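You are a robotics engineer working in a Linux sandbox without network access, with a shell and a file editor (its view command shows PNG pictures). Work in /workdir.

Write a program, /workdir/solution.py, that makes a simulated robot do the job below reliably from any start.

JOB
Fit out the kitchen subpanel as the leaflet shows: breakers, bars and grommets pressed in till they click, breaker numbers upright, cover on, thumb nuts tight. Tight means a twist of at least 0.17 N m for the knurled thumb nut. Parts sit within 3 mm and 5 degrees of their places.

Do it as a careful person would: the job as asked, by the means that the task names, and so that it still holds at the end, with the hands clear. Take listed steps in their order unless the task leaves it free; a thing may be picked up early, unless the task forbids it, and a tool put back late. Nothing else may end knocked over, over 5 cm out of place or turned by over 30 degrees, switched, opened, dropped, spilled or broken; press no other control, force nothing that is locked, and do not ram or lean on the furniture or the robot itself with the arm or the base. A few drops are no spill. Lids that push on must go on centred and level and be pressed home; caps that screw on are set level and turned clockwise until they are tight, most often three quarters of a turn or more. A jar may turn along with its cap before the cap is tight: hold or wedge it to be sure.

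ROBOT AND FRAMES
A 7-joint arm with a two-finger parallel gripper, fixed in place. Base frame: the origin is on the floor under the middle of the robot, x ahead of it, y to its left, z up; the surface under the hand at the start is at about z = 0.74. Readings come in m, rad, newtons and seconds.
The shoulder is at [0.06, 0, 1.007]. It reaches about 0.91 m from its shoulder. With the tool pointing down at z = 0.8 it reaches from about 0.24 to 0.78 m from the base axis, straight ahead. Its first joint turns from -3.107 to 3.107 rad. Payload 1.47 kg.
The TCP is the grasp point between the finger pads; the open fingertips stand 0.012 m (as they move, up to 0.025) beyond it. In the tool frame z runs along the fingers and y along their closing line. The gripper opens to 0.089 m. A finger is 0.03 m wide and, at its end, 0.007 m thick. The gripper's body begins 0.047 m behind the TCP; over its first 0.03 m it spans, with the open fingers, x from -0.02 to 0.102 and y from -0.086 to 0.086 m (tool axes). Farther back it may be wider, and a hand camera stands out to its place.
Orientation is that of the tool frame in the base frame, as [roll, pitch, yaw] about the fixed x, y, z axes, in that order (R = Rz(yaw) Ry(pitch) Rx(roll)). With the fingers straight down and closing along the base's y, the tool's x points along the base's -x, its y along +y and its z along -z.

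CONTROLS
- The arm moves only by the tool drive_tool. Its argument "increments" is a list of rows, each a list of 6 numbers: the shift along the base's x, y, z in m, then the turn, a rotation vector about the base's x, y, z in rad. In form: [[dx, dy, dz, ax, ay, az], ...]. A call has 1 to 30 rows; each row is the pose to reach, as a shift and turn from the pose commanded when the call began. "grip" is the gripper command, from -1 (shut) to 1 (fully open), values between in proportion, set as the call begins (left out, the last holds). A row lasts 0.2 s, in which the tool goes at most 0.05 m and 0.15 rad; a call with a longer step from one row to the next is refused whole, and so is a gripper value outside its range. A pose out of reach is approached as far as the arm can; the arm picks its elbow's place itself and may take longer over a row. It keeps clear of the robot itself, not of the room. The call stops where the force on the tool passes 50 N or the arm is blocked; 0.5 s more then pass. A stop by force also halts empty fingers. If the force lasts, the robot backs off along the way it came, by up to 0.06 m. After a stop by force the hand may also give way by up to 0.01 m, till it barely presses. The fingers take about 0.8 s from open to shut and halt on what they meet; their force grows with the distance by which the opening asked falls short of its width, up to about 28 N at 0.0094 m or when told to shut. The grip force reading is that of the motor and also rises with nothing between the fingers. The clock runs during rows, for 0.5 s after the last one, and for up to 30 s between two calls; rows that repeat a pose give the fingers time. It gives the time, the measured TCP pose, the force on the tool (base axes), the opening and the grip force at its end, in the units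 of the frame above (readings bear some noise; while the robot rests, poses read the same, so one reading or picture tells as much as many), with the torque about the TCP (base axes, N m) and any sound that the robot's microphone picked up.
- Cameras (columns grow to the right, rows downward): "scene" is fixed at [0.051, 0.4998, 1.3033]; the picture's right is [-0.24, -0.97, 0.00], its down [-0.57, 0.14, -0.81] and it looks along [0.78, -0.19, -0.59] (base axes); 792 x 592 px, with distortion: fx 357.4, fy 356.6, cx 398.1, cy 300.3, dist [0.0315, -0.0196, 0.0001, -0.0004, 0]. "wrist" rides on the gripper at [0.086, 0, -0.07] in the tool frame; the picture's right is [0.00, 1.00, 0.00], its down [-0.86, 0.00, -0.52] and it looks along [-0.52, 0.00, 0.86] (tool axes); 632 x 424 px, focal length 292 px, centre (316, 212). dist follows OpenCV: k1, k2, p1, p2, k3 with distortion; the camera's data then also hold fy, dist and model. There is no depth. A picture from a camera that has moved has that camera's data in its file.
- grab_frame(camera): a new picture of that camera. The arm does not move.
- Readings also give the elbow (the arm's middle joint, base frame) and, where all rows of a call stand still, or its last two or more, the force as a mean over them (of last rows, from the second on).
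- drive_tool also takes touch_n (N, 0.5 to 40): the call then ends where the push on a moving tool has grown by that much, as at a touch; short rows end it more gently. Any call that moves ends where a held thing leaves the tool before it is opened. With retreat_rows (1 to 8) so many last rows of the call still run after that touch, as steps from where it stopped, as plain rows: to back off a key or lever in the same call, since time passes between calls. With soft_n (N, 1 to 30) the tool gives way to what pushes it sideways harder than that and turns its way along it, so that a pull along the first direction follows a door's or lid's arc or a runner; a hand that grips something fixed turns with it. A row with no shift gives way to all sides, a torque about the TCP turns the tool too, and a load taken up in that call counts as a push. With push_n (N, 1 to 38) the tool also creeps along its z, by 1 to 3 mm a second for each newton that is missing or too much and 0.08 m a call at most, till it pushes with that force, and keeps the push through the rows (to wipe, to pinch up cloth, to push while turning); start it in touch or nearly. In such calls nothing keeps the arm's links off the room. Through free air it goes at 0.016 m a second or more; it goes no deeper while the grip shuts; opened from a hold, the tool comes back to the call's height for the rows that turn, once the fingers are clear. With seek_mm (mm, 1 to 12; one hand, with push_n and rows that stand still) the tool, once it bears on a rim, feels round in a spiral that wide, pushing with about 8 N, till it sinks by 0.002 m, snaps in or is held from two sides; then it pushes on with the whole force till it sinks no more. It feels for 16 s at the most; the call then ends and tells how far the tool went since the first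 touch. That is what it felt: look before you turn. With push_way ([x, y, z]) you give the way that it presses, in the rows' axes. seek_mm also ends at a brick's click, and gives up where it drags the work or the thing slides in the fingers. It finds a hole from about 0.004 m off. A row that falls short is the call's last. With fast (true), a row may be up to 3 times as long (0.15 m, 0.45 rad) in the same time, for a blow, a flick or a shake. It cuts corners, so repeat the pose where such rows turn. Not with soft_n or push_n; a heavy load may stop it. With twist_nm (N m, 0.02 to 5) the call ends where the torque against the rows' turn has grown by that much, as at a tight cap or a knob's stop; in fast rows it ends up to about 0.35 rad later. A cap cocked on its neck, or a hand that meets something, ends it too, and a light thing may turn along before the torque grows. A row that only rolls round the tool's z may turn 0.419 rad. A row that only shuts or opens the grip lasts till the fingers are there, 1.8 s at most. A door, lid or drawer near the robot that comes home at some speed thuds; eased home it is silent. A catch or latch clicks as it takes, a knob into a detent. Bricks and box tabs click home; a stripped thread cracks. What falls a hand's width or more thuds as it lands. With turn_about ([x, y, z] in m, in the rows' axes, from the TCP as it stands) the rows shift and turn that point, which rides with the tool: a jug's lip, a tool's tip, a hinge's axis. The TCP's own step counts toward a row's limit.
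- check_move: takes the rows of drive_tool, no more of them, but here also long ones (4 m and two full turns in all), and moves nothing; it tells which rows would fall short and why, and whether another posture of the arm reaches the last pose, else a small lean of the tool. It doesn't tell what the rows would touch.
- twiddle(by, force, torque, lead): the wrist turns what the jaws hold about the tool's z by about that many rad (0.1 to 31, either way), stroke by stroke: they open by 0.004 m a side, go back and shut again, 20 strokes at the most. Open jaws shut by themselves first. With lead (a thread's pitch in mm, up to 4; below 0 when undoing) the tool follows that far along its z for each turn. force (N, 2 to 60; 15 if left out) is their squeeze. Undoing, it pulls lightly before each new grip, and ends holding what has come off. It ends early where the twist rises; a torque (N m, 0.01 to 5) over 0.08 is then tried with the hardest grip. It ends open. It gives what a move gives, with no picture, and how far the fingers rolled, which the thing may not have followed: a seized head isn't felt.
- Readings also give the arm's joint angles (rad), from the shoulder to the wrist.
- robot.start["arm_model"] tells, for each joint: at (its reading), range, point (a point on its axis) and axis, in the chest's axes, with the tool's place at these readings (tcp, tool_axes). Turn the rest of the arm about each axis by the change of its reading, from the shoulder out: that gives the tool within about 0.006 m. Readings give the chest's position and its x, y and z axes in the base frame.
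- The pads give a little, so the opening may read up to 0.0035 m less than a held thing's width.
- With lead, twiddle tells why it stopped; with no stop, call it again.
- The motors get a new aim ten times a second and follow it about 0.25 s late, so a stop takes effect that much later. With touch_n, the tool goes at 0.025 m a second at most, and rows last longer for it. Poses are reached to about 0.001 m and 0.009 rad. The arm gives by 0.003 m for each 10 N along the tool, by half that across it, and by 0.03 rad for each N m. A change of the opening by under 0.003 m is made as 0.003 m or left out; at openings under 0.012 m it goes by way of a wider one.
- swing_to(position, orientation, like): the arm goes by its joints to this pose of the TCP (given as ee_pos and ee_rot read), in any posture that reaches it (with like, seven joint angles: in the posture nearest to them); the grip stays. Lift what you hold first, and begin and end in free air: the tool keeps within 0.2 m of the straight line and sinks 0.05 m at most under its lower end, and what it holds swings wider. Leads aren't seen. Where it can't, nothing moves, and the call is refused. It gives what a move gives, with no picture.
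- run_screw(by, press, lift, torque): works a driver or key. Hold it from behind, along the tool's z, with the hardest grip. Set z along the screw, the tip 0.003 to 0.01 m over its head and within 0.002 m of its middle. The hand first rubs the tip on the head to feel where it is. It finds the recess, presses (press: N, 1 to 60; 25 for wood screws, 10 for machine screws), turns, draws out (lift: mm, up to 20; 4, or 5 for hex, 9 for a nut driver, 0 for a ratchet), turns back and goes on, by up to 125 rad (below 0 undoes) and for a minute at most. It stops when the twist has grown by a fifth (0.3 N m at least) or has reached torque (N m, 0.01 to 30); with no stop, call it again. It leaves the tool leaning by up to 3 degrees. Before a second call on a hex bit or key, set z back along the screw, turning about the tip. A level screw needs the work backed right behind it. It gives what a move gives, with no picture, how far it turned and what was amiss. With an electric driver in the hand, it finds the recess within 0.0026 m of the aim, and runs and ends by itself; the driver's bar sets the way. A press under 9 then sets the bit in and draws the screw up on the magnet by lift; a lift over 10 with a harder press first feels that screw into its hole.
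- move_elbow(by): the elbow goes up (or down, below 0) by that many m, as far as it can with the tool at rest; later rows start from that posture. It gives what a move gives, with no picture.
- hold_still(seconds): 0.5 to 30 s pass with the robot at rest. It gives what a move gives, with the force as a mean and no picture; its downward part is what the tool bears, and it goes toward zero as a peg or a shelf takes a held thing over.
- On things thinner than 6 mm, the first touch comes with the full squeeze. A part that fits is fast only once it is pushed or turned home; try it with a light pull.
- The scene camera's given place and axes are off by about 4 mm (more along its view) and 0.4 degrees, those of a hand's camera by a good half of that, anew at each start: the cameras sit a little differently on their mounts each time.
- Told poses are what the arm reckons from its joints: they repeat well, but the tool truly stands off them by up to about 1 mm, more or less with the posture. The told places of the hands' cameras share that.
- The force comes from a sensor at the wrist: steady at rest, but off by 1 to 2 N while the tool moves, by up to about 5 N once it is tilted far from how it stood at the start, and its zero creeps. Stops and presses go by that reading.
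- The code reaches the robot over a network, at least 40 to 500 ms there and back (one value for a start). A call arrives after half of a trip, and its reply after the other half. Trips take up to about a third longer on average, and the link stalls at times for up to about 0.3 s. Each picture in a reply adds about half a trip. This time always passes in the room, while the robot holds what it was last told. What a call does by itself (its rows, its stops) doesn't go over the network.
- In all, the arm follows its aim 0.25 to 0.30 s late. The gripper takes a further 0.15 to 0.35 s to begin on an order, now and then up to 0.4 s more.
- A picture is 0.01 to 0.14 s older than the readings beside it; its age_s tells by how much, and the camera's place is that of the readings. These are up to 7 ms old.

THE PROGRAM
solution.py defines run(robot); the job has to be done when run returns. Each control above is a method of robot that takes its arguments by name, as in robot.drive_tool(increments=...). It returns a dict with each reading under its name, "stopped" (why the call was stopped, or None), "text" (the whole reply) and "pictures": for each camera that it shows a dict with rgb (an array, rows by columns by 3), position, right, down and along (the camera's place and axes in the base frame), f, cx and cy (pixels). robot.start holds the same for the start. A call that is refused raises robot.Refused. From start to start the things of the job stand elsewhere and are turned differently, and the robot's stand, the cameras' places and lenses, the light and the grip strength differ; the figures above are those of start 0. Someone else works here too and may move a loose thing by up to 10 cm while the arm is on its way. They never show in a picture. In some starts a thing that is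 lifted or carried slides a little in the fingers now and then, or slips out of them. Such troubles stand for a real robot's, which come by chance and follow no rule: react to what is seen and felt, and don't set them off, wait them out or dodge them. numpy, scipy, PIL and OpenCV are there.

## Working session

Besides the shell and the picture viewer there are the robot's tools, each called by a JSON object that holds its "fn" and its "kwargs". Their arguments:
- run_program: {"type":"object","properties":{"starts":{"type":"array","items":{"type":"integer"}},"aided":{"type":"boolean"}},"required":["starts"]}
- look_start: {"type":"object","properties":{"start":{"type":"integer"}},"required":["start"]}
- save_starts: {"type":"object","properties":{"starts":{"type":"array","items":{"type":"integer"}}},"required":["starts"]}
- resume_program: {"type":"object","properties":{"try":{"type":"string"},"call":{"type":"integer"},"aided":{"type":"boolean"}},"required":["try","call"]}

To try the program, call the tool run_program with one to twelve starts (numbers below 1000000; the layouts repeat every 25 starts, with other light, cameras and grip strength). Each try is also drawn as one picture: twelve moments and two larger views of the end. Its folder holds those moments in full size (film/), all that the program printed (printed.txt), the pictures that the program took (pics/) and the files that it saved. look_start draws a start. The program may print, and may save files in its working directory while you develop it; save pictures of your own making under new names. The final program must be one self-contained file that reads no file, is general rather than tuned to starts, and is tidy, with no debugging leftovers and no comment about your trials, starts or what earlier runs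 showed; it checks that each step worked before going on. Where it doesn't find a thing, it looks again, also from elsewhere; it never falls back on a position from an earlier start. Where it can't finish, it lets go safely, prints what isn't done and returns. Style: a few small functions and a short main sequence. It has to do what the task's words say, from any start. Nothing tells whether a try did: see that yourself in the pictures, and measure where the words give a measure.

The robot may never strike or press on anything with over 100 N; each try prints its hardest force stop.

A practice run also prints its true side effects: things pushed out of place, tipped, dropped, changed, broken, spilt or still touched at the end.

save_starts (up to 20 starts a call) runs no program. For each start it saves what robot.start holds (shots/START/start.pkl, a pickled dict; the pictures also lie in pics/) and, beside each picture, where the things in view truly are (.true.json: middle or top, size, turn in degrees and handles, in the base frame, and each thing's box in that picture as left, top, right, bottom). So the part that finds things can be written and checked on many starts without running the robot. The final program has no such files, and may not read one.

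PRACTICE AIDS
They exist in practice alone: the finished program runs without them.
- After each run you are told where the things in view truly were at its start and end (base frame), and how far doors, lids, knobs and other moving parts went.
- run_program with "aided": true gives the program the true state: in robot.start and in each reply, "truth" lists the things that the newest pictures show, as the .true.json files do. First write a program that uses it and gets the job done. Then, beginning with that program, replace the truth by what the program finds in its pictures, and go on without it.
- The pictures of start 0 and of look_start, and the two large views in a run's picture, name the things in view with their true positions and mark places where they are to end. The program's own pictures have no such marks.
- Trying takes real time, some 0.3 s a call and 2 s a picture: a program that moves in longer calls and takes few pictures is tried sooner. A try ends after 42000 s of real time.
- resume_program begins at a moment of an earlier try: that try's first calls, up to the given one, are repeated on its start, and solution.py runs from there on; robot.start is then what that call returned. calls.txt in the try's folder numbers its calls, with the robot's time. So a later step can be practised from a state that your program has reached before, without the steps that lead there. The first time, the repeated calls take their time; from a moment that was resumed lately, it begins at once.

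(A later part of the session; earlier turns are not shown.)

```bash
cd /workdir && sed -n 72,105p p2_vision.py; cat p3_arm.py p4_bench.py
```

```text
        self.focal, self.centre = picture["f"], np.array([picture["cx"], picture["cy"]]) - 0.5
        self.mount(mount)
        self.free = np.ones(self.rgb.shape[:2], np.float32)
        if hand:
            for corners in hand[0].corners[:8]:
                outline = cv2.convexHull(self.project(apply(hand[1], corners)).astype(np.int32))
                cv2.fillConvexPoly(self.free, outline, 0)
            self.free = cv2.erode(self.free, np.ones((7, 7)))
        self.maps, self.compared = colour_maps(self.rgb, tint) * self.free[..., None], False

    def compare(self, earlier, height):
        """Counts as background, like the wood, all that an earlier view from the same place showed too."""
        rows, columns = self.free.shape
        points = self.onto(self.eye + self.rays(grid(range(rows), range(columns))[:, ::-1]), height)
        pixels = earlier.project(points).reshape(rows, columns, 2)
        now, then = (np.log(cv2.GaussianBlur(rgb, (0, 0), 0.8) + 25) for rgb in (self.rgb, sample(earlier.rgb, pixels)))
        then += np.median(now - then, (0, 1))
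        change = np.maximum(now - cv2.dilate(then, np.ones((3, 3))), cv2.erode(then, np.ones((3, 3))) - now).max(2)
        new = 2 * ramp(cv2.dilate(cv2.medianBlur(change, 3), np.ones((3, 3))), 0.08, 0.24) - 1
        background = np.maximum(self.maps[..., WOOD], -new)
        self.maps = np.minimum(self.maps, 0.5 + 0.5 * new[..., None])
        self.maps[..., WOOD] = background
        self.maps *= (self.free * sample(earlier.free, pixels))[..., None]
        self.compared = True

    def mount(self, correction):
        self.camera = self.told @ correction
        self.eye = self.camera[:3, 3]

    def project(self, points):
        local = (points - self.eye) @ self.camera[:3, :3]
        pixels = local[..., :2] / np.maximum(local[..., 2:], 0.005) * self.focal + self.centre
        return np.clip(pixels, -3000, 3000)



# ---------------------------------------------------------------- moving

MAST = np.array([-0.115, 0.157])  # the upright on the robot's own stand, which the arm keeps away from


def clearance(shape, frames, others):
    """The gap, up to 30 mm, between each of the others and the shape at each of the frames."""
    gaps = np.full((len(others), len(frames)), 30 * MM)
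    for row, (other, frame) in zip(gaps, others):
        local = inverse(frame) @ frames
        apart = apply(local, shape.centres)[:, :, None] - other.centres
        outside = norm(np.maximum(np.abs(apart) - other.halves, 0))
        n, a, b = np.nonzero(outside < norm(shape.halves)[:, None] + 30 * MM)
        own = np.swapaxes(local[n, :3, :3], 1, 2)
        crossed = np.cross(own[:, :, None], np.eye(3) + 1e-6).reshape(-1, 9, 3)
        axes = np.hstack([own, own * 0 + np.eye(3), crossed / norm(crossed)[..., None]])
        gap = (np.abs(axes @ apart[n, a, b, :, None]) - np.abs(axes) @ other.halves[b, :, None]
               - np.abs(axes @ local[n, :3, :3]) @ shape.halves[a, :, None])
        np.minimum.at(row, n, gap.max((1, 2)))
    return gaps


class Arm:
    """The robot's kinematics and controls. `tool`, `joints`, `opening` and `holding` are its newest
    readings, `aim` is the pose commanded and `sounds` what it has heard."""

    def __init__(self, robot):
        self.robot, self.sounds, model = robot, "", robot.start["arm_model"]
        self.note(robot.start)
        self.zero, self.home, self.aim = np.array(model["at"]), self.tool, self.tool
        self.random = np.random.default_rng(0)
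        self.limits = np.array(model["range"]) + [0.2, -0.2]
        self.limits[0] = -1.8, 1.8
        self.points = np.add(model["point"], robot.start["chest position"])
        self.axes = model["axis"] / norm(model["axis"])[:, None]
        self.twists = np.zeros((7, 4, 4))
        self.twists[:, :3, :3] = np.cross(np.eye(3), self.axes[:, None])
        self.twists[:, :3, 3] = np.cross(self.points, self.axes)

    def note(self, reply):
        self.tool = pose(reply["ee_pos"], Rotation.from_euler("xyz", reply["ee_rot"]).as_matrix())
        self.joints, self.opening = np.array(reply["joint angles"]), reply["width"]
        self.holding = self.opening > 5 * MM and reply["finger_force"] > 8
        self.sounds += "".join(line for line in reply["text"].splitlines() if line.startswith("heard"))
        return reply

    def call(self, control, **arguments):
        try:
            return self.note(getattr(self.robot, control)(**arguments))
        except self.robot.Refused as refusal:
            raise Refusal(f"{control} was refused: {refusal}") from None

    def chain(self, joints):
        """Tool poses, and the joints' places and axes, for rows of joint angles."""
        turns = (joints - self.zero)[..., None, None]
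        links = np.eye(4) + np.sin(turns) * self.twists + (1 - np.cos(turns)) * (self.twists @ self.twists)
        for j in range(1, 7):
            links[:, j] = links[:, j - 1] @ links[:, j]
        axes = (links[..., :3, :3] @ self.axes[..., None])[..., 0]
        return links[:, 6] @ self.home, apply(links, self.points[:, None])[:, :, 0], axes

    def solve(self, goals, joints=None):
        """Joint angles, with the elbow up, for tool poses, and which of the poses they reach."""
        if joints is None:
            azimuth = np.arctan2(*(goals[:, :3, 3] - self.points[0]).T[1::-1])
            roll = (azimuth - np.arctan2(-goals[:, 0, 1], goals[:, 1, 1])) % (2 * np.pi) - np.pi
            joints = np.c_[azimuth, np.tile([0.1, 0, 1.4, 0, 1.3], (len(goals), 1)), roll]
        for step in range(40):
            tools, points, axes = self.chain(joints)
            turns = Rotation.from_matrix(goals[:, :3, :3] @ np.swapaxes(tools[:, :3, :3], 1, 2)).as_rotvec()
            errors = np.c_[goals[:, :3, 3] - tools[:, :3, 3], 0.3 * turns]
            rates = np.dstack([np.cross(axes, tools[:, None, :3, 3] - points), 0.3 * axes])
            pull = -0.3 * joints * (np.arange(7) == 2) * (step < 30)
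            wanted = np.linalg.solve(np.swapaxes(rates, 1, 2) @ rates + 4e-4 * np.eye(6),
                                     (errors - (pull[:, None] @ rates)[:, 0])[..., None])
            change = pull + (rates @ wanted)[..., 0]
            change /= np.maximum(np.abs(change).max(1, keepdims=True) / 0.3, 1)
            joints = np.clip(joints + change, *self.limits.T)
        unbent = (joints[:, 3] < 0.35) | (joints[:, 5] < 0.2)
        return joints, (norm(errors) < 0.3 * MM) & ~unbent & (self.mast_gap(joints) > 0)

    def mast_gap(self, joints):
        points = self.chain(joints)[1]
        line = np.concatenate([np.linspace(points[:, j], points[:, j + 1], 8) for j in (1, 2, 3)])
        return norm(line[..., :2] - MAST).min(0) - 0.12

    def gaps(self, joints, carried, others):
        """Clearance of the forearm and of the (shape, pose in the tool's frame) pairs it carries."""
        tools, points, _ = self.chain(joints)
        links = np.tile(np.eye(4), (4, len(joints), 1, 1))
        links[..., :3, 3] = np.linspace(points[:, 5], points[:, 3], 4)
        forearm = clearance(LINK, links.reshape(-1, 4, 4), others).reshape(len(others), 4, -1).min(1)
        return np.min([forearm] + [clearance(shape, tools @ seat, others) for shape, seat in carried], 0)

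    def route(self, goal, carried, others, least=0.0):
        """Joint angles by way of which the arm reaches the goal and keeps clear, with at least so wide a detour."""
        def gaps(joints):
            return np.vstack([self.gaps(joints, carried, others), self.mast_gap(joints) + 20 * MM])

        ends = np.array([self.joints, goal])
        needed = np.minimum(20 * MM, gaps(ends).min(1, keepdims=True) - 3 * MM)
        for spread in [spread for spread in (0, 0.05, 0.1, 0.15, 0.2, 0.3, 0.4, 0.5, 0.6) if spread >= least]:
            count = 25 if spread else 1
            detours = self.random.normal(size=(count, 1, 7)) * [0.4, 0.7, 0, 1, 0.5, 1, 0.5] - 0.7 * np.eye(7)[1]
            shares = np.sort(self.random.uniform(0, 1, (count, 2, 1)), 1) * bool(spread)
            vias = np.clip(self.joints + shares * (goal - self.joints) + spread * detours, *self.limits.T)
            paths = np.hstack([np.tile(ends[0], (count, 1, 1)), vias, np.tile(ends[1], (count, 1, 1))])
            along = np.linspace(paths[:, :-1], paths[:, 1:], 16 if spread else 40, axis=2)
            clear = (gaps(along.reshape(-1, 7)) >= needed).all(0).reshape(count, -1).all(1)
            if clear.any():
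                lengths = np.abs(np.diff(paths, axis=1)).max(2).sum(1)
                return paths[np.argmin(lengths + 99 * ~clear), 1 if spread else 3:]
        raise Trouble("there is no clear way for the arm")

    def swing(self, joints):
        """Goes straight through joint space, in pieces that are short enough to be followed."""
        pieces = int(np.abs(joints - self.joints)[:6].max() / 1.3) + 1
        vias = np.linspace(self.joints, joints, pieces + 1)[1:]
        for via, tool in zip(vias, self.chain(vias)[0]):
            euler = Rotation.from_matrix(tool[:3, :3]).as_euler("xyz")
            reply = self.call("swing_to", position=tool[:3, 3].tolist(), orientation=euler.tolist(), like=via.tolist())
            self.aim = self.tool if reply["stopped"] else tool
            if reply["stopped"]:
                raise Trouble(f"the arm was {reply['stopped']}")

    def follow(self, path, **options):
        """Drives through the poses, one in each row, and keeps track of the aim."""
        rows = np.array([offset(self.aim, goal) for goal in [self.aim, *path]])
        reply = self.call("drive_tool", increments=rows[1:].tolist(), **options)
        if "measured" in (reply["stopped"] or ""):
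            self.aim = self.tool
        elif reply["stopped"] or norm(offset(self.tool, path[-1])[:3]) > 15 * MM:
            line = np.linspace(rows[:-1], rows[1:], 100).reshape(-1, 6)
            reached = line[norm((line - offset(self.aim, self.tool)) * np.repeat([1, 0.02], 3)).argmin()]
            self.aim = moved(self.aim, reached[:3], reached[3:])
        else:
            self.aim = path[-1]
        return reply

    def lower(self, goal, force, slowly=0.0, pace=2 * MM, up=Z, **options):
        """Lines up over the goal and goes down to it, the last stretch at so much a row, or to a touch.
        Gives the height that is left."""
        height = max((self.aim[2, 3] - goal[2, 3]) / up[2], MM)
        over, near = moved(goal, height * up), moved(goal, min(slowly, height) * up)
        path = steps(self.aim, over) + steps(over, near) + steps(near, goal, max(pace, min(slowly, height) / 22))
        self.follow(path, touch_n=force, **options)
        return (self.tool[2, 3] - goal[2, 3]) / up[2]

    def rise(self, height, pace=0.025):
        self.follow(steps(self.aim, moved(self.aim, height * Z), pace))

    def jaws(self, opening):
        self.follow([self.aim], grip=grip_value(opening))


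def steps(start, goal, pace=0.04):
    """Poses on the straight way from start to goal, at most `pace` apart."""
    change = offset(start, goal)
    count = int(max(norm(change[:3]) / pace, norm(change[3:]) / 0.12)) + 1
    return [moved(start, row[:3], row[3:]) for row in np.linspace(0, change, count + 1)[1:]]


def grip_value(opening):
    return float(np.clip(2 * opening / WIDEST - 1, -1, 1))


# ---------------------------------------------------------------- knowing where things are

CAMERA = pose((0.086, 0, -0.07), Rotation.from_euler("zy", (np.pi / 2, -0.545)).as_matrix())
SURVEY = ((-0.28, -0.05), (-0.33, 0.2), (0.28, -0.05), (0.33, 0.2))
FAINT, SEEN, SURE = 0.4, 0.5, 0.66


def pointing_down(heading, tilt):
    """Tool axes with the camera facing the heading; a tilt of 0.545 makes it look straight down."""
    return pose(turn=Z * heading) @ pose(turn=Y * (np.pi + tilt))


class Bench:
    """The arm, what is known of the things round it, and the part in its hand."""

    def __init__(self, robot):
        self.robot, self.arm, self.parts = robot, Arm(robot), parts_in_order()
        self.panel = self.leaflet = self.tint = self.held = self.grip = self.record = None
        self.mount, self.shunned = np.eye(4), []

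    def things(self, but=None, lost=False):
        """(shape, pose) of all that has been seen, and if asked of what has been lost since."""
        known = [(PANEL, self.panel), (LEAFLET, self.leaflet)]
        known += [(part.shape, part.frame) for part in self.parts
                  if part not in (but, self.held) and (lost or not part.lost)]
        return [(shape, frame) for shape, frame in known if frame is not None]

    def obstacles(self, but=None):
        zones = [NEIGHBOURS] + [BEHIND_PANEL] * (self.leaflet is None)
        return self.things(but, lost=True) + [(zone, self.panel) for zone in zones]

    def loose_parts(self):
        return [part for part in self.parts if not part.fitted]

    def carried(self):
        """(shape, pose in the tool's frame) of the hand and of what it holds."""
        load = [(self.held.shape, inverse(self.grip))] if self.held else []
        return [(hand_shape(self.arm.opening), np.eye(4))] + load

    def travel(self, joints):
        for least in (0, 0.1, 0.2):
            with contextlib.suppress(Refusal):
                for via in self.arm.route(joints, self.carried(), self.obstacles() + [(LOW_LAYER, self.panel)], least):
                    self.arm.swing(via)
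                return
        raise Trouble("the arm does not get there")

    def on_table(self, x, y, z=0.0):
        return apply(self.panel, np.array([[x, y, z]]))[0]

    def under(self, point):
        return np.r_[point[:2], self.panel[2, 3]]

    def snap(self):
        picture = self.robot.grab_frame(camera="wrist")["pictures"]["wrist"]
        return View(picture, self.mount, (hand_shape(self.arm.opening), self.arm.tool), self.tint)

    def look(self, point, distance, tilt=0.545, heading=None):
        """A picture of the point, from as near to the wanted side as the arm gets."""
        front = np.arctan2(self.panel[1, 0], self.panel[0, 0])
        options = grid(np.arange(16) * np.pi / 8, [-0.25, 0, 0.25, 0.545, 0.8, 1.05], distance * np.array([1, 1.25]))
        tools = np.array([pointing_down(front + yaw, lean) for yaw, lean, _ in options])
        cameras = tools @ CAMERA
        tools[:, :3, 3] = point - options[:, 2:] * cameras[:, :3, 2] - cameras[:, :3, 3]
        joints, good = self.arm.solve(tools)
        good &= self.arm.gaps(joints, self.carried(), self.obstacles() + [(LOW_LAYER, self.panel)]).min(0) > 18 * MM
        cost = np.abs(joints - self.arm.joints).max(1) + 5 * np.abs(options[:, 1] - tilt) + 4 * options[:, 2] / distance
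        if heading is not None:
            cost += 10 * np.abs(np.sin((options[:, 0] - heading) / 2))
        for goal in joints[good][np.argsort(cost[good])][:16:4]:
            with contextlib.suppress(Trouble):
                self.travel(goal)
                break
        return self.snap()

    def find_panel(self):
        """Finds the panel from afar, makes sure of it from above and gives that view."""
        views = [View(picture, self.mount) for picture in self.robot.start["pictures"].values()]
        guesses = [glimpse_panel(view) for view in views]
        for azimuth in (0, 0.8, -0.8, 0):
            guesses.sort(key=lambda item: item[0])
            self.panel = guesses.pop()[1]
            view = self.look(self.on_table(0, 0.02), 0.37, heading=-np.pi / 2)
            frames = [moved(self.panel, turn=Z * yaw) for yaw in np.radians(np.arange(-9, 10, 3))]
            score, panel = best_of(confirm([view], PANEL, frame, (), sliding(5 * MM, 0.03))
                                   for _, frame in match(view, PANEL, frames, 0.06, ())[:3])
            if score > SEEN:
                self.panel, self.tint = panel, tones(view.rgb)[1][1:]
                return view
            other = self.look(np.array([0.5 * np.cos(azimuth), 0.5 * np.sin(azimuth), TABLE]), 0.45)
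            guesses += [glimpse_panel(view), glimpse_panel(other)]
        raise Trouble("the panel was not found")

    def find_leaflet(self, view):
        frames = [self.panel @ pose(0.19 * Y, Z * yaw) @ pose(turn=-0.35 * X) for yaw in np.radians(np.arange(-16, 17, 2))]
        score, frame = best_of(confirm([view], LEAFLET, frame, self.things(), sliding(6 * MM, 0.02))
                               for _, frame in match(view, LEAFLET, frames, 0.1, self.things())[:3])
        self.leaflet = frame if score > 0.3 else None

    def get_bearings(self):
        """Finds the panel, the leaflet and the parts, and how the camera sits on the hand."""
        self.arm.jaws(0)
        views = [self.find_panel()]
        self.find_leaflet(views[0])
        views += [self.look(self.on_table(0, 0, 0.03), 0.22, 0, heading) for heading in (np.pi, 0)]
        views += [self.look(self.on_table(*place), 0.37) for place in SURVEY]
        self.panel, self.mount = calibrate(views, self.panel)
        for view in views:
            view.mount(self.mount)
        self.take_stock(views)
        self.record_panel()

    def record_panel(self):
        """Keeps a view of the panel as it is now, by which to tell later what has fallen onto it."""
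        self.arm.jaws(0)
        view = self.look(self.on_table(0.03, -0.07), 0.35, heading=-np.pi / 2)
        self.record = self.arm.joints, view

    def compare_panel(self):
        self.travel(self.record[0])
        view = self.snap()
        view.compare(self.record[1], self.panel[2, 3] + 30 * MM)
        return view

    def take_stock(self, views):
        """Follows the loose parts that the views show, and searches them for those that are lost."""
        for part in [part for part in self.loose_parts() if not part.lost and not part.astray]:
            others, corners = self.things(part), apply(part.frame, part.shape.corners[0]) + 2 * MM * Z
            score, frame = best_of(confirm([view], part.shape, part.frame, others)
                                   for view in views if view.shown(corners, others).all())
            if frame is not None:
                part.frame, part.lost = frame, score < SEEN
        scores = {}
        for part in sorted(self.loose_parts(), key=lambda part: (part.shape.key in (GREY, PALE), -part.shape.size)):
            if part.lost:
                scores[part] = self.search(part, views)
        return scores

    def seeds(self, part, views):
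        """(place, view) of the patches that may be the part, among what no other thing accounts for."""
        found = [(strength, place, view) for view in views
                 for strength, place in blobs(view, part.shape, self.panel, self.things(part))]
        return [seed[1:] for seed in sorted(found, key=lambda seed: -seed[0])]

    def level(self, part, point):
        """The place under the point on which the part normally lies."""
        return self.under(point) + 12 * MM * Z * (part.shape is COVER)

    def search(self, part, views):
        """Looks in the views for the part, lying flat on the bench. Gives its score."""
        score, frame, tried = 0, None, []
        for place, view in self.seeds(part, views):
            if score < SURE and len(tried) < 10 and sum(norm(place - other) < 0.025 for other in tried) < 3:
                tried.append(place)
                found = recognise(view, part.shape, self.level(part, place), 0.4 * part.shape.size, self.things(part))
                score, frame = best_of([(score, frame), found])
        if score > SEEN:
            part.frame, part.lost, part.astray = frame, False, False
        return score

    def search_astray(self, part, view):
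        """Looks in the view for the part, lying anyhow on or against other things, and makes sure from two sides."""
        shape, others = part.shape, self.things(part)
        solids, found = others + [(BENCH_TOP, self.panel)], []
        for place, _ in self.seeds(part, [view])[:2]:
            guesses = list(guesses_astray(view, shape, place, others, solids))
            found.append((*recognise_astray([view], shape, guesses, others, solids), guesses))
        score, frame, guesses = best_of(found + [(0, None, [])])
        if score > FAINT:
            middle, heading = apply(frame, shape.middle[None])[0], self.arm.random.uniform(0, np.pi)
            views = [view] + [self.look(middle, 0.14 + 0.6 * shape.size, 0.25, heading + turn) for turn in (0, -np.pi)]
            score, frame = recognise_astray(views, shape, [frame] + [part.frame] * (not part.lost) + guesses, others, solids)
        if score > (FAINT if view.compared else SEEN):
            heights = apply(frame, shape.corners[0])[:, 2] - self.level(part, frame[:3, 3])[2]
            part.frame, part.lost, part.astray = frame, False, np.sort(heights)[3] > 4 * MM

    def find(self, part):
        """Looks near by, then at the panel, then all over the bench, from ever other sides, till the part is found."""
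        near = [self.under(self.arm.tool[:3, 3])] + ([part.middle] if part.frame is not None else [])
        self.arm.jaws(0)
        for place in near[:1] + [None] + near[1:] + [self.on_table(*place) for place in ((0, 0), *SURVEY)]:
            if place is None:
                view, score = self.compare_panel(), 0
            else:
                view = self.look(place, 0.33, heading=self.arm.random.uniform(-np.pi, np.pi))
                score = self.take_stock([view]).get(part, 1)
            if score < SURE:
                self.search_astray(part, view)
            if not part.lost:
                return
        raise Trouble("it was not found")
```

```bash
cd /workdir && cat p5_plan.py
```

```text
# ---------------------------------------------------------------- choosing grips and places

HOVER, SLACK = 0.08, 13 * MM
LEANS = np.radians([0, 15, -15, 30, -30, 42, -42, 55, -55])
TURNING_LEANS = np.radians([27, 35, 45, 55, 63])
# How far the fingertips may be beside the middle of a block, and beyond it.
HOLDS = np.array([(0, 10), (7, 10), (-7, 10), (0, 2), (12, 2), (-12, 2), (24, 2), (-24, 2)]) * MM


@dataclass
class Move:
    """A grip (the tool's pose in the part's frame), and the joint angles over it and over the goal.
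    The hand comes down along the part's axis `up`."""
    part: Part
    up: np.ndarray
    grip: np.ndarray
    width: float
    cost: float
    start: np.ndarray
    goal: np.ndarray = None
    end: np.ndarray = None
    final: bool = False


def upward(frame):
    """The frame's axes that point more or less up, the steepest first."""
    return [np.eye(3)[k] * np.sign(frame[2, k]) for k in np.argsort(-np.abs(frame[2, :3])) if abs(frame[2, k]) > 0.5]


def grip_poses(tips, closing, back, width):
    """The tool's poses, with its camera on either side, when `back` points from the tips to the wrist."""
    return [pose(tips + back * reach_of_tips(width), np.column_stack([np.cross(back, y), y, -back]))
            for y in (closing, -closing)]


def headroom(shape, grips, width, up):
    """How far the hand's body stays over the surface that the shape rests on."""
    return (apply(grips, hand_shape(width).corners[8:].reshape(-1, 3)) @ up).min(1) - (shape.bounds @ up).min()


def grips_on(block, closing, up, target, width):
    """Grips on a block, with their costs, that lean towards the target or else to either side."""
    turning = up @ target == 0
    across = target if turning else np.cross(closing, up)
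    for lean, (aside, beyond) in itertools.product(*((TURNING_LEANS, HOLDS[:1]) if turning else (LEANS, HOLDS))):
        back = np.cos(lean) * up + np.sin(lean) * across
        tips = block.mean(0) - beyond * back + aside * across
        for floor in (up, target):
            lowest = tips @ floor - 15 * MM * abs(np.cross(closing, back) @ floor)
            tips = tips + floor * max(0, (block @ floor).min() + 2.5 * MM - lowest)
        if turning or abs((tips - block.mean(0)) @ across) < np.ptp(block, axis=0) @ np.abs(across) / 2 - MM:
            for grip in grip_poses(tips, closing, back, width):
                yield grip, 0.0 if turning else abs(lean) + 40 * (abs(aside) + 10 * MM - beyond)


def grips_for(part, up, target):
    """(width, grips, costs) for taking the part from one axis up to another, or the same one.
    If it is only to be shifted, it may be taken askew."""
    skews = np.radians([0, 15, -15, 30, -30] + [45] * (part.shape is NUT) if up @ target else [0])
    for (rank, block), axis, skew in itertools.product(enumerate(part.handles), np.eye(3), skews):
        closing, sides = Rotation.from_rotvec(up * skew).apply(axis), block[1] - block[0]
        width = sides @ (axis if part.shape is NUT else np.abs(closing))
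        if axis @ up or axis @ target or width > 0.078 or width < (1 + abs(skew) / 3) * sides @ axis * (part.shape is not NUT):
            continue
        grips, costs = map(np.array, zip(*grips_on(block, closing, up, target, width)))
        room = np.minimum(*(headroom(part.shape, grips, width, side) for side in (up, target)))
        fits = clearance(hand_shape(width + MM), grips, [(part.shape, np.eye(4))])[0] > 0.4 * MM
        keep = (fits | (part.shape is NUT)) & (room > 8 * MM)
        if keep.any():
            costs += 0.3 * rank + 0.02 / room + 60 * part.shape.size * abs(skew) * (part.shape is not NUT)
            yield width, grips[keep], costs[keep]


def next_up(up):
    """The axis to turn upward next, on the way to standing upright."""
    return Y if up[2] < 0 else Z


def onward_grips(part, up):
    """The grips that fit an upright part, or turn any other one."""
    if up[2] > 0:
        grips = np.array(grip_poses(part.tips, Y, Z, part.width))
        return [(part.width, part.shape.twins @ grips[0] if part.shape is NUT else grips, 0)]
    return list(grips_for(part, up, next_up(up)))


def rate(bench, tools, width, others, margin, way=Z):
    """For tool poses: their cost (infinite if out of reach or not clear) and the joint angles over them.
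    With no width, the fingers stay shut."""
    wider, widest = (min(width + SLACK, WIDEST), WIDEST) if width else (0, 0)
    raised, gaps = pose(HOVER * way) @ tools, np.full(len(tools), 30 * MM)
    for opening, height in ((wider, 0), (width, 0), (wider, 0.02), (wider, 0.045), (widest, HOVER)):
        if (free := gaps > margin).any():
            gaps[free] = np.minimum(gaps[free], clearance(hand_shape(opening), pose(height * way) @ tools[free], others).min(0))
    costs, joints = np.full(len(tools), np.inf), np.zeros((len(tools), 7))
    free = np.flatnonzero(gaps > margin)
    if len(free):
        low, reached = bench.arm.solve(tools[free])
        joints[free], also = bench.arm.solve(raised[free], low)
        good = reached & also & (np.abs(joints[free] - low).max(1) < 0.6)
        good &= bench.arm.gaps(low, [], others + [(LOW_LAYER, bench.panel)]).min(0) > 10 * MM
        strain = np.maximum(0.35 - np.minimum(low - bench.arm.limits[:, 0], bench.arm.limits[:, 1] - low), 0).sum(1)
        strain += 3 * np.maximum(0.7 - low[:, 3], 0) + 0.4 * np.abs(low[:, 4])
        strain += sum(1.5 * (np.abs(joints[free] - shunned).max(1) < 0.2) for shunned in bench.shunned)
        costs[free] = np.where(good, strain + 0.012 / (gaps[free] + MM), np.inf)
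    return costs, joints


def ease(bench, frames, grips, others, margin):
    """For poses of a part, the cost of the best of the grips on it."""
    costs = np.full(len(frames), np.inf)
    for width, poses, extra in grips if len(frames) else ():
        rates = rate(bench, (frames[:, None] @ poses).reshape(-1, 4, 4), width, others, margin)[0]
        costs = np.minimum(costs, (rates.reshape(len(frames), -1) + extra).min(1))
    return costs


def pickings(bench, part, up, grips, margin):
    """The best few ways to take the part by one of the grips."""
    moves, others = [], bench.obstacles(part) + [(BENCH_TOP, moved(bench.panel, (0.5 * MM - margin) * Z))] * int(part.astray)
    for width, poses, extra in grips:
        costs, joints = rate(bench, part.frame @ poses, width, others, margin, part.frame[:3, :3] @ up)
        costs += extra + 0.15 * np.abs(joints - bench.arm.joints).max(1)
        moves += [Move(part, up, grip, width, cost, start)
                  for grip, cost, start in zip(poses, costs, joints) if cost < np.inf]
    return sorted(moves, key=lambda move: move.cost)[:4]


def free_spots(bench, others):
    """A few places on the bench that are roomy and within easy reach."""
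    xs = np.r_[np.arange(-0.5, -0.43, 0.02), np.arange(-0.3, 0.43, 0.02)]
    places = apply(bench.panel, grid(xs, np.arange(-0.09, 0.25, 0.02), [0]))
    room = np.full(len(places), 0.1)
    for shape, frame in others:
        apart = np.abs(apply(inverse(frame), places + 10 * MM * Z)[:, None] - shape.centres) - shape.halves
        room = np.minimum(room, norm(np.maximum(apart, 0)).min(1))
    distance = norm((places - bench.arm.points[0])[:, :2])
    merit, spots = room - 0.45 * np.maximum(np.abs(distance - 0.5) - 0.1, 0), []
    for _ in range(8):
        spots.append(places[merit.argmax()])
        merit[norm(places - spots[-1]) < 0.06] = -1
    return spots


def find_spot(bench, move, up):
    """Gives the move a goal on the bench, with that axis up, from which the part can be taken on."""
    part, others = move.part, bench.obstacles(move.part)
    goals = np.array([part.shape.resting(up, place, yaw) for place in free_spots(bench, others)
                      for yaw in np.arange(12) * np.pi / 6])
    for margin in (8 * MM, 4 * MM):
        costs, joints = rate(bench, goals @ move.grip, move.width, others, margin)
        costs[clearance(part.shape, goals, others).min(0) < 2 * margin] = np.inf
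        costs += 0.15 * np.abs(joints - move.start).max(1) + norm(goals[:, :3, 3] - part.middle)
        best = np.argsort(costs)[:min(24, np.isfinite(costs).sum())]
        onward = ease(bench, goals[best], onward_grips(part, up), others, margin)
        if np.isfinite(onward).any():
            k = best[np.argmin(costs[best] + onward)]
            move.goal, move.end = goals[k], joints[k]
            return move


def find_seat(bench, move):
    """Gives the move its goal in the panel."""
    goals = bench.panel @ move.part.seat @ move.part.shape.twins
    tools = goals @ move.grip
    joints, good = bench.arm.solve(pose(HOVER * Z) @ tools)
    costs = np.abs(joints[:, 6]) + 0.1 * np.abs(joints - move.start).max(1) + 99 * ~good
    if good.any():
        move.goal, move.end, move.final = goals[costs.argmin()], joints[costs.argmin()], True
        return move


def plan_shift(bench, part, margin=2 * MM):
    """A move that puts the part, about as it lies, on a better spot."""
    for up in upward(part.frame):
        for move in pickings(bench, part, up, grips_for(part, up, up), margin):
            if find_spot(bench, move, up):
                return move


def plan_onward(bench, part, margin):
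    """A move that turns the part upright, or that takes an upright one into the panel."""
    up = upward(part.frame)[0]
    for move in pickings(bench, part, up, onward_grips(part, up), margin):
        if find_seat(bench, move) if up[2] > 0 else find_spot(bench, move, next_up(up)):
            return move


def plan(bench, part):
    """The part's next move, with as much room round the fingers as can be had."""
    for margin in (6 * MM, 3 * MM, 1 * MM):
        onward = not (part.astray and len(part.handles)) and plan_onward(bench, part, margin)
        if move := onward or plan_shift(bench, part, margin / 2):
            return move


def plan_room(bench, part):
    """A move that takes a loose neighbour away from the part."""
    others = [other for other in bench.loose_parts() if other is not part and not other.lost]
    for other in sorted(others, key=lambda other: norm(other.middle - part.middle)):
        if norm(other.middle - part.middle) < 0.12 and (move := plan_shift(bench, other)):
            return move
    raise Trouble("there is no way to take it")


def pushing_poses(part, way):
    """Tool poses in which the shut fingertips stand low behind the part, their costs and their gaps to it."""
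    corners = apply(part.frame, part.shape.corners).reshape(-1, 3)
    options = grid(np.arange(4) * np.pi / 2, np.radians([0, 20, 35, 50]), np.arange(8) * np.pi / 4,
                   np.array([10, 22, 34]) * MM, [3 * MM, min(15 * MM, np.ptp(corners[:, 2]) - 3 * MM)])
    rolls, leans, sides, gaps, heights = options.T
    tools = np.array([pose(turn=lean * pose(turn=Z * side)[:3, 0]) @ pointing_down(np.arctan2(way[1], way[0]) + roll, 0)
                      for roll, lean, side in options[:, :3]])
    tips = part.middle + (((corners - part.middle) @ way).min() - gaps[:, None]) * way
    tools[:, :3, 3] = tips - reach_of_tips(0) * tools[:, :3, 2]
    tools[:, 2, 3] += corners[:, 2].min() + heights - apply(tools, hand_shape(0).corners.reshape(-1, 3))[..., 2].min(1)
    return tools, leans + np.abs(np.cos(rolls)) / 2 + 80 * heights, gaps - 10 * MM


def plan_push(bench, part):
    """(joint angles, tool pose, stroke) to push a part that cannot be taken to where it can, or None."""
    others, up = bench.obstacles(part), upward(part.frame)[0]
    strokes = np.array([length * (bench.panel @ pose(turn=Z * angle))[:3, 0] for length, angle in grid([0.03, 0.06, 0.11, 0.18], np.arange(12) * np.pi / 6)])
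    slid = np.array([[moved(part.frame, share * stroke + MM * Z) for stroke in strokes] for share in np.linspace(0.15, 1, 7)])
    clear = (clearance(part.shape, slid.reshape(-1, 4, 4), others).min(0).reshape(7, -1) > 0).all(0)
    clear &= apply(inverse(bench.panel), part.middle + strokes)[:, 1] > -0.13
    grips = [(width, poses[::5], costs[::5]) for width, poses, costs in grips_for(part, up, up)]
    costs = ease(bench, slid[-1, clear], grips, others, 3 * MM) + 30 * norm(strokes[clear])
    for stroke in strokes[clear][np.argsort(costs)][:np.isfinite(costs).sum()]:
        way = stroke / norm(stroke)
        tools, costs, idle = pushing_poses(part, way)
        strokes, ends = stroke + idle[:, None] * way, tools.copy()
        ends[:, :3, 3] += strokes
        start, joints = rate(bench, tools, 0, bench.obstacles(), 2 * MM)
        costs += start + rate(bench, ends, 0, others, 2 * MM)[0]
        if np.isfinite(costs).any():
            return joints[costs.argmin()], tools[costs.argmin()], strokes[costs.argmin()]
```

```bash
cd /workdir && cat p6_job.py dev.py x_job.py x_drop.py ed.py
```

```text
# ---------------------------------------------------------------- handling parts

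TIGHT, PITCH = 0.24, 1 * MM
# Shifts (x, y) to try, one after the other, when a part lands on the rim of its place.
NUDGES = MM * np.array([(0, 0), (0.7, 0), (-0.7, 0), (1.4, 0), (-1.4, 0), (0.3, 0.9), (-0.3, -0.9),
                        (1, -0.9), (-1, 0.9), (2.2, 0), (-2.2, 0), (0, 1.8), (0, -1.8),
                        (1.2, 1.8), (-1.2, -1.8), (-1.2, 1.8), (1.2, -1.8), (0, 3), (0, -3)])


def sight(bench, part):
    """Fixes the part's pose from close by."""
    view, others, shape = bench.snap(), bench.things(part), part.shape
    if part.astray:
        score, frame = confirm([view], shape, part.frame, others, floating(MM, 0.03))
        score += 0.1
    else:
        score, frame = confirm([view], shape, part.frame, others)
        fresh = recognise(view, shape, bench.level(part, part.middle), 0.015, others)
        score, frame = best_of([(score + 0.03, frame), fresh])
    dlog('   sight score', round(score, 2))
    if score < FAINT:
        part.lost = True
        raise Trouble("it is not where it was")
    part.frame = fit([view], shape, frame, floating(2 * MM, 0.02), others)[1] if shape is COVER else frame


def approach(bench, move, planner):
    """Brings the open hand over the part, looks, and gives the move to make from there."""
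    for _ in range(3):
        bench.travel(move.start)
        bench.arm.jaws(WIDEST)
        sight(bench, move.part)
        move = planner(bench, move.part)
        if not move:
            raise Trouble("there is no room for the fingers")
        if np.abs(move.start - bench.arm.joints).max() < 0.15:
            return move
    bench.travel(move.start)
    return move


def pick(bench, move):
    arm, part = bench.arm, move.part
    left = arm.lower(part.frame @ move.grip, 6, up=part.frame[:3, :3] @ move.up, grip=grip_value(move.width + SLACK))
    if left > (6 if part.astray else 3) * MM:
        raise Trouble("something is in the way of the fingers")
    arm.jaws(0)
    if not arm.holding or not (part.astray or (0.8 if move.final else 0.25) * move.width - 2 * MM < arm.opening < move.width + 5 * MM):
        part.lost = True
        raise Trouble("the grip missed")
    bench.held, bench.grip = part, move.grip
    arm.rise(HOVER + 0.01)
    check_hold(bench)


def check_hold(bench):
    if not bench.arm.holding:
        bench.held.lost, bench.held = True, None
        raise Trouble("it slipped out of the fingers")


def gauge(bench):
    """Fixes how the part sits in the fingers, and gives the view."""
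    view, shape = bench.snap(), bench.held.shape
    tool = view.told @ inverse(CAMERA)
    frame, axes = tool @ inverse(bench.grip), np.kron(np.eye(2), tool[:3, :3])
    if shape is NUT:
        axes *= [1, 1, 0.3, 0, 0, 0]
    firm = fit([view], shape, frame, axes * [1.2 * MM, 0.5 * MM, 0.6 * MM, 0.003, 0.012, 0.005])
    score, slid = fit([view], shape, frame, axes * [3 * MM, 0.5 * MM, 4 * MM, 0.003, 0.09, 0.005])
    dlog('   gauge', round(firm[0], 2), (offset(inverse(bench.grip), inverse(tool) @ firm[1]) * 1e3).round(1), round(score, 2), (offset(inverse(bench.grip), inverse(tool) @ slid) * 1e3).round(1))
    bench.grip = inverse(best_of([firm, (score - 0.04, slid)])[1]) @ tool
    return view


def carry(bench, move):
    """Takes the part over its goal, and gives the view from there."""
    bench.travel(move.end)
    bench.arm.follow([bench.arm.aim])
    check_hold(bench)
    return gauge(bench)


def let_go(bench, frame, slack):
    """Opens the fingers on a part that rests at the frame, and draws them clear."""
    bench.held.frame, bench.held.astray, bench.held = frame, False, None
    bench.arm.jaws(bench.arm.opening + slack)
    bench.arm.rise(HOVER)


def set_down(bench, frame):
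    """Stands the held part on the bench. Unless it meets the bench as expected, it has to be found anew."""
    part = bench.held
    left = bench.arm.lower(moved(frame @ bench.grip, -10 * MM * Z), 3, 16 * MM)
    check_hold(bench)
    part.lost = part.astray or abs(left - 10 * MM) > 4 * MM
    let_go(bench, frame, SLACK)


def enter(bench, seat):
    """Lowers the held part into its place, feeling round if it lands on the rim and pushing on if it
    rubs part way in. Gives the tool's pose for the seat."""
    arm, part = bench.arm, bench.held
    pace = MM if part.shape is COVER else 2 * MM
    for x, y in NUDGES:
        goal = seat @ pose((x, y, 0)) @ bench.grip
        left = arm.lower(moved(goal, -2 * MM * Z), 3, part.entry + 8 * MM, pace) - 2 * MM
        dlog('   left', round(left * 1e3, 1))
        if part.depth <= left < part.entry - 2 * MM and part.shape is not COVER:
            left = arm.lower(moved(goal, -4 * MM * Z), 9, part.entry + 8 * MM, pace) - 4 * MM
            dlog('   left', round(left * 1e3, 1), 'firm')
        check_hold(bench)
        if left < part.depth:
            return goal
        arm.rise(4 * MM)
    raise Trouble("it does not go into its place")


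def press_home(arm):
    """Pushes down till the part clicks, aiming a little inward since the arm springs outward."""
    inward = np.r_[(arm.points[0] - arm.tool[:3, 3])[:2], 0]
    for force in (22, 32, 40):
        if "snap" not in arm.sounds:
            arm.follow(steps(arm.aim, moved(arm.aim, 0.036 * (0.15 * inward / norm(inward) - Z)), 1.5 * MM), touch_n=force)
    if "snap" not in arm.sounds:
        raise Trouble("it did not click")


def tighten(bench, goal):
    """Screws the held nut down its stud, with the hand set true over it after every two turns."""
    arm = bench.arm
    height = arm.lower(moved(goal, -2 * MM * Z), 6, 0.03, MM) - 2 * MM
    for _ in range(8):
        reply = arm.call("twiddle", by=4 * np.pi, force=20, torque=TIGHT, lead=PITCH / MM)
        arm.aim = arm.tool
        height -= PITCH * float(reply.get("fingers rolled", 0)) / (2 * np.pi)
        dlog('   height', round(height * 1e3, 1), (offset(goal, arm.tool) * 1e3).round(1), reply["stopped"] or '')
        if "twist" in (reply["stopped"] or "") and height < 5 * MM:
            return
        roll = offset(goal, arm.tool)[5]
        arm.follow([moved(goal, max(height, 0) * Z, roll * Z)] * 2)
    raise Trouble("it does not come tight")


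def insert(bench, move, view):
    arm, part = bench.arm, bench.held
    others = bench.things()[1:] + [(part.shape, arm.tool @ inverse(bench.grip))]
    score, panel = fit([view], PANEL, bench.panel, np.diag([0.7 * MM, 0.7 * MM, 0.4 * MM, 0.001, 0.001, 0.002]), others)
    dlog('   panel off', round(score, 2), (offset(bench.panel, panel) * 1e3).round(1))
    seat, arm.sounds = panel @ inverse(bench.panel) @ move.goal, ""
    if part.shape is NUT:
        tighten(bench, enter(bench, seat))
    elif part.shape is COVER:
        goal = enter(bench, seat)
        arm.lower(moved(goal, -6 * MM * Z), 10, 0.03, MM)
    else:
        enter(bench, seat)
        press_home(arm)
    dlog('   seated', (offset(seat @ bench.grip, arm.tool) * 1e3).round(1))
    let_go(bench, move.goal, 7 * MM)
    part.fitted = True


def back_off(bench, move):
    """Draws the hand clear after a failed move, and puts back what it still holds."""
    arm = bench.arm
    if not bench.held and arm.opening > 5 * MM and move.part.lost:
        arm.jaws(arm.opening + SLACK)
    arm.rise(HOVER)
    if bench.held:
        check_hold(bench)
        bench.travel(move.start)
        set_down(bench, move.part.frame)


def handle(bench, move):
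    """Takes a part and fits it or sets it down. Should the part need another move, that will differ."""
    dlog('MOVE', move.part.name, round(move.width * 1e3), round(move.cost, 1), move.final, 'tilt', round(np.degrees(np.arcsin((move.part.frame @ move.grip)[2, 0]))), 'astray' * int(move.part.astray))
    bench.shunned += [move.start, move.end]
    try:
        pick(bench, move)
        view = carry(bench, move)
        if move.final:
            insert(bench, move, view)
        else:
            set_down(bench, move.goal)
    except Trouble:
        back_off(bench, move)
        raise


def push(bench, part, start, tool, stroke):
    """Slides the part along with the shut fingers."""
    arm = bench.arm
    dlog('PUSH', part.name, stroke.round(3))
    arm.jaws(0)
    bench.travel(start)
    part.lost = True
    bench.shunned.append(start)
    if arm.lower(tool, 4) < 3 * MM:
        arm.follow(steps(tool, moved(tool, stroke), 5 * MM), touch_n=10)
    arm.rise(HOVER)


def advance(bench, part):
    """Does one thing that brings the part nearer to being fitted."""
    if move := plan(bench, part):
        handle(bench, approach(bench, move, plan))
    elif stroke := plan_push(bench, part):
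        push(bench, part, *stroke)
    else:
        handle(bench, approach(bench, plan_room(bench, part), plan_shift))


def install(bench, part):
    bench.shunned, doubtful, told = [], False, None
    for _ in range(14):
        try:
            if part.lost or doubtful:
                bench.find(part)
            doubtful = False
            advance(bench, part)
        except Trouble as trouble:
            if str(trouble) != told:
                print(f"{part.name}: {trouble}")
            told = str(trouble)
            dlog('TROUBLE', part.name, trouble)
            doubtful = True
        if part.fitted:
            return bench.record_panel()
        if bench.held:
            break
    raise Trouble(f"the {part.name} could not be fitted")


# ---- DEV ONLY
import pickle, time as _time
KN={'stopped','text','clock','ee_pos','ee_rot','force','moment','width','finger_force','joint angles','elbow',"joints allow a turn about the tool's z of",'chest position','chest axes','truth','pictures','taken','stops so far','mean force'}
LOG=[]; LINES=[]; KEYS=set()
def dlog(*a):
    LINES.append(' '.join(str(x) for x in a))
class Spy:
    def __init__(s,r): s.r=r; s.start=r.start; s.Refused=r.Refused; s.n=0; s.last=r.start
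    def __getattr__(s,name):
        def call(**k):
            s.n+=1
            a={x:(np.round(np.array(y[-1])*1e3,1).tolist(),len(y)) if x=='increments' else np.round(y,2).tolist() for x,y in k.items() if x not in('orientation','position','camera')}
            try: R=getattr(s.r,name)(**k)
            except s.Refused as e: dlog(s.n,name,a,k.get('position'),'REFUSED',e); raise
            if name=='grab_frame':
                dlog(s.n,'pic'); LOG.append(('pic',s.n,{x:y for x,y in R['pictures'][k['camera']].items() if x!='rgb'},{x:s.last[x] for x in('ee_pos','ee_rot','width')},R.get('truth')))
            else:
                s.last=R; ex=[l for l in R['text'].split('\n') if l.split(':')[0] not in KN and l.strip() and l!=R['stopped']]
                dq=round(float(np.abs(np.array(R['joint angles'])-k['like']).max()),2) if 'like' in k else ''
                dlog(s.n,name,a,'t',R['clock'],R['ee_pos'],'F',R['force'],'M',R['moment'],'w',R['width'],R['finger_force'],dq,R['stopped'] or '',[e for e in ex if not e.startswith('stopped in')] or '')
            return R
        return call
def _trace(cls,name,show):
    f=cls[name] if isinstance(cls,dict) else getattr(cls,name)
    def g(*a,**k):
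        t=_time.process_time(); r=f(*a,**k); x=show(a,r)
        if x: dlog(f'   [{name} {_time.process_time()-t:.1f}s]',x)
        return r
    cls.__setitem__(name,g) if isinstance(cls,dict) else setattr(cls,name,g)
def _fr(f): return None if f is None else ((f[:3,3]*1e3).round(1).tolist(),Rotation.from_matrix(f[:3,:3]).as_euler('zxy',degrees=True).round(1).tolist())
_trace(Bench,'search',lambda a,r:(a[1].name,_fr(None if a[1].lost else inverse(a[0].panel)@a[1].frame)))
_trace(globals(),'calibrate',lambda a,r:(_fr(r[0]),(offset(np.eye(4),r[1])*1e3).round(2).tolist()))
_trace(globals(),'recognise',lambda a,r:f'{r[0]:.2f}' if r[0]>.4 else '')
_trace(Arm,'route',lambda a,r:'detour' if len(r)>1 else '')
def _finish():
    open('log.txt','w').write('\n'.join(LINES)+'\n'); pickle.dump(LOG,open('log.pkl','wb'))
_trace(globals(),'sight',lambda a,r:(a[1].name,_fr(inverse(a[0].panel)@a[1].frame)))
def _state(b,tag='state'): LOG.append((tag,b.panel,b.mount,b.leaflet,[p.frame for p in b.parts],b.robot.n,b.held and b.parts.index(b.held),b.grip))
_trace(globals(),'gauge',lambda a,r:_state(a[0],'gauge'))
_trace(globals(),'pick',lambda a,r:_state(a[0],'pick'))
_trace(Bench,'search_astray',lambda a,r:(a[1].name,a[2].compared,a[1].astray,_fr(None if a[1].lost else inverse(a[0].panel)@a[1].frame)))
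_trace(globals(),'recognise_astray',lambda a,r:f'{len(a[0])} views {r[0]:.2f}')
_trace(Bench,'compare_panel',lambda a,r:_state(a[0],'compare'))
_trace(Bench,'record_panel',lambda a,r:_state(a[0],'record'))
def run(robot):
    b=Bench(Spy(robot))
    try:
        b.get_bearings(); _state(b)
        for p in b.parts:
            try: install(b,p)
            except Trouble as t: print(t)
            _finish()
        print('NOT DONE',[p.name for p in b.parts if not p.fitted])
    finally:
        _finish()
def run(robot):
    b=Bench(Spy(robot)); rng=np.random.default_rng(int(abs(robot.start['pictures']['wrist']['rgb'].astype(int).sum()))%100000)
    todo=set(rng.choice(12,4,replace=False).tolist()); real=carry
    def staged(bench,move):
        i=bench.parts.index(move.part)
        if i in todo and (move.final or rng.random()<.5):
            arm=bench.arm; kind=rng.choice(['box','box','rim','cover','part'])
            others=[p for p in bench.loose_parts() if p is not move.part and not p.lost and p.shape is not COVER and apply(inverse(bench.panel),p.middle[None])[0,1]>-.08]
            if i==9: kind='own'; place=bench.parts[9].middle+(bench.on_table(0,0)-bench.parts[9].middle)*rng.choice([.1,.3,.6,.9])
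            elif kind=='box': place=bench.on_table(rng.uniform(-.1,.1),rng.uniform(-.06,.075))
            elif kind=='rim': place=bench.on_table(rng.choice([-1,1])*rng.uniform(.11,.14),rng.uniform(-.06,.09))
            elif kind=='cover' or not others: place=bench.parts[9].middle+np.r_[rng.uniform(-.07,.07,2),0]
            else: place=others[rng.integers(len(others))].middle+np.r_[rng.uniform(-.02,.02,2),0]
            fr=arm.tool@inverse(bench.grip); c=apply(fr,move.part.shape.corners).reshape(-1,3)
            shift=place-c.mean(0); shift[2]=TABLE+(.1 if kind in('box','rim','own') or i>9 else .075)-c[:,2].min()
            j,good=arm.solve(np.array([moved(arm.tool,shift)]),arm.joints[None])
            if good[0] and arm.gaps(j,bench.carried(),bench.obstacles()).min()>.008:
                todo.discard(i); bench.travel(j[0]); arm.jaws(WIDEST); dlog('DROP',move.part.name,kind); print('DROP',move.part.name,kind); check_hold(bench)
        return real(bench,move)
    globals()['carry']=staged
    try:
        b.get_bearings(); _state(b)
        for p in b.parts:
            try: install(b,p)
            except Trouble as t: print(t)
            _finish()
            if b.held: break
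        print('NOT DONE',[p.name for p in b.parts if not p.fitted])
        for p in b.parts[10:]:
            if p.fitted and not b.held:
                arm=b.arm; tools=p.frame@NUT.twins@grip_poses(p.tips+2*MM*Z,Y,Z,p.width)[0]; j,good=arm.solve(pose(HOVER*Z)@tools); k=np.argmin(abs(j[:,6])+9*~good)
                b.travel(j[k]); arm.jaws(WIDEST); b.snap(); arm.lower(tools[k],6,grip=grip_value(.04)); arm.jaws(0); a=arm.tool
                r=arm.follow([moved(arm.aim,turn=-Z*t) for t in np.linspace(.01,.3,30)],twist_nm=0.17)
                dlog('TORQUE',p.name,r['stopped'],offset(a,arm.tool)[5].round(3),r['moment']); arm.jaws(.045); arm.rise(HOVER); b.snap()
    finally:
        _finish()
def sub(f,a,b):
    s=open(f).read(); assert s.count(a)==1,(f,a,s.count(a)); open(f,'w').write(s.replace(a,b))
def between(f,a,b,new):
    s=open(f).read(); i=s.index(a); j=s.index(b,i+1) if b else len(s); open(f,'w').write(s[:i]+new+s[j:])
```

```bash
cd /workdir && cat lg.py tr.py dr.py td.py && ls runs | tail -30
```

```text
import sys,re,glob
d=glob.glob('runs/'+sys.argv[1])[0]; a,b=int(sys.argv[2]),int(sys.argv[3]); brief=len(sys.argv)>4; n=0
for l in open(d+'/log.txt'):
    m=re.match(r'(\d+) ',l)
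    if m: n=int(m.group(1))
    if not a<=n<=b or '[recognise' in l or '[route' in l: continue
    if brief and m and not re.search('stopped in|REFUSED|sound|click|thud|twiddle',l): continue
    l=re.sub(r"'increments': |'like': \[[^]]*\]|drive_tool |\['mean force: [^']*'\]|'mean force: [^']*',? ?",'',l.rstrip())
    l=l.replace('([0.0, 0.0, 0.0, 0.0, 0.0, 0.0], 1)','').replace('the force on the tool changed by as much as was asked','TOUCH').replace('; the commanded pose is now the measured one','')
    l=re.sub(r"(\d\.\d{4})\d+",r"\1",l); l=re.sub(r"; the commanded pose (now lies|is)[^\[]*",' ',l); l=l.replace(', ',',').replace('swing_to {}','sw')
    l=re.sub(r'\["stopped in row \d+: TOUCH $','',l); l=re.sub(r",?'stopped in row[^']*'",'',l)
    if brief: l=re.sub(r' M \[[^]]*\]','',l)
    print(l[:420])
import sys,pickle,glob,numpy as np
# truth of things whose name has the word, per picture, only when changed
d=glob.glob('runs/'+sys.argv[1])[0]; L=pickle.load(open(d+'/log.pkl','rb')); a,b=int(sys.argv[3]),int(sys.argv[4]); seen=set()
for e in L:
    if e[0]=='pic' and a<=e[1]<=b:
        for t in e[4] or []:
            k=(t['name'],tuple(t['centre']),t['yaw'],t['tilt'],tuple(t['foot_top_z']))
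            if sys.argv[2] in t['name'] and k not in seen: seen.add(k); print(e[1],*k)
from lib import *
import re
P={p.name:p for p in parts_in_order()}
for d in sorted(glob.glob('runs/'+sys.argv[1]+'*')):
    L=pickle.load(open(d+'/log.pkl','rb')); panel=[l for l in L if l[0]=='state'][0][1]; lines=open(d+'/log.txt').read().split('\n'); PIC=[l for l in L if l[0]=='pic']; n=0
    for k,l in enumerate(lines):
        m=re.match(r'(\d+) ',l)
        if m: n=int(m.group(1))
        if l.startswith('DROP'):
            name=' '.join(l.split()[1:-1]); p=P[name]; before={tuple(t['centre']) for e in PIC if e[1]<n for t in e[4] or []}
            T=next((t for e in PIC if e[1]>n for t in e[4] or [] if key(p) in t['name'] and 'leaflet' not in t['name'] and tuple(t['centre']) not in before and min([norm(np.array(t['centre'])-b) for b in before])>.004),None)
            ev=''; e=n
            for x in lines[k+2:]:
                if x.startswith('MOVE') and name not in x and ev.endswith('.') : break
                m=re.match(r'(\d+) ',x)
                if m: e=int(m.group(1))
                if x.startswith('MOVE '+name): ev+='F' if 'True' in x else 'A' if 'astray' in x else 'm'
                elif x.startswith('MOVE'): ev+='r'
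                elif x.startswith('PUSH'): ev+='P'
                elif x.startswith('TROUBLE '+name): ev+={'grip':'g','not found':'?','not where':'w','no way':'X','in the way':'b','slipped':'s','its place':'p'}.get(next((w for w in('grip','not found','not where','no way','in the way','slipped','its place') if w in x),''),'t')
                elif x.startswith('TROUBLE'): break
                elif x.startswith('   seated'): ev+='.'; break
                if len(ev)>22: break
            print(d[-2:],n,name,l.split()[-1],T and ((apply(inverse(panel),np.array([T['centre']]))[0]*1e3).round().astype(int).tolist(),T['tilt']),ev)
from lib import *
import lib
def bench_at(run,n):
    d=glob.glob('runs/'+run)[0]; s=int(d.split('start')[1]); L=pickle.load(open(d+'/log.pkl','rb'))
    st=[l for l in L if l[0]!='pic' and l[5]<=n][-1]
    b=Bench(Fake(start_of(s))); b.panel,b.mount,b.leaflet=st[1:4]
    for p,f in zip(b.parts,st[4]):
        p.frame,p.lost=f,f is None
        p.fitted=f is not None and norm(f[:3,3]-(b.panel@p.seat)[:3,3])<.003
    return b,d
if __name__=='__main__':
    b,d=bench_at(sys.argv[1],int(sys.argv[3].split(',')[0])); part=b.parts[int(sys.argv[2])]; part.lost=True
    ids=[int(x) for x in sys.argv[3].split(',')]; V,_=run_views(d,b.mount,ids); o=[]
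    _r=recognise
    def rec(view,shape,place,*a,**k):
        r=_r(view,shape,place,*a,**k); print('   seed',(apply(inverse(b.panel),place[None])[0]*1e3).round(),round(r[0],2),None if r[1] is None else ((inverse(b.panel)@r[1])[:3,3]*1e3).round()); return r
    lib.recognise=rec
    for i in ids:
        print(i); part.lost=True; print(b.take_stock([V[i]]).get(part)); im=bgr(V[i])
        if not part.lost: draw(im,V[i],part.shape,part.frame)
        o+=[im,cv2.cvtColor(np.uint8(127+127*V[i].maps[...,part.shape.key]),cv2.COLOR_GRAY2BGR)]
    sheet(o,2)
014_start18
014_start19
014_start20
014_start21
014_start22
014_start23
015_start24
015_start25
015_start27
015_start28
015_start29
015_start30
015_start32
015_start33
015_start34
015_start36
015_start37
015_start46
016_start51
016_start52
016_start56
016_start59
016_start60
016_start63
016_start64
016_start65
016_start66
016_start67
016_start68
016_start72
```

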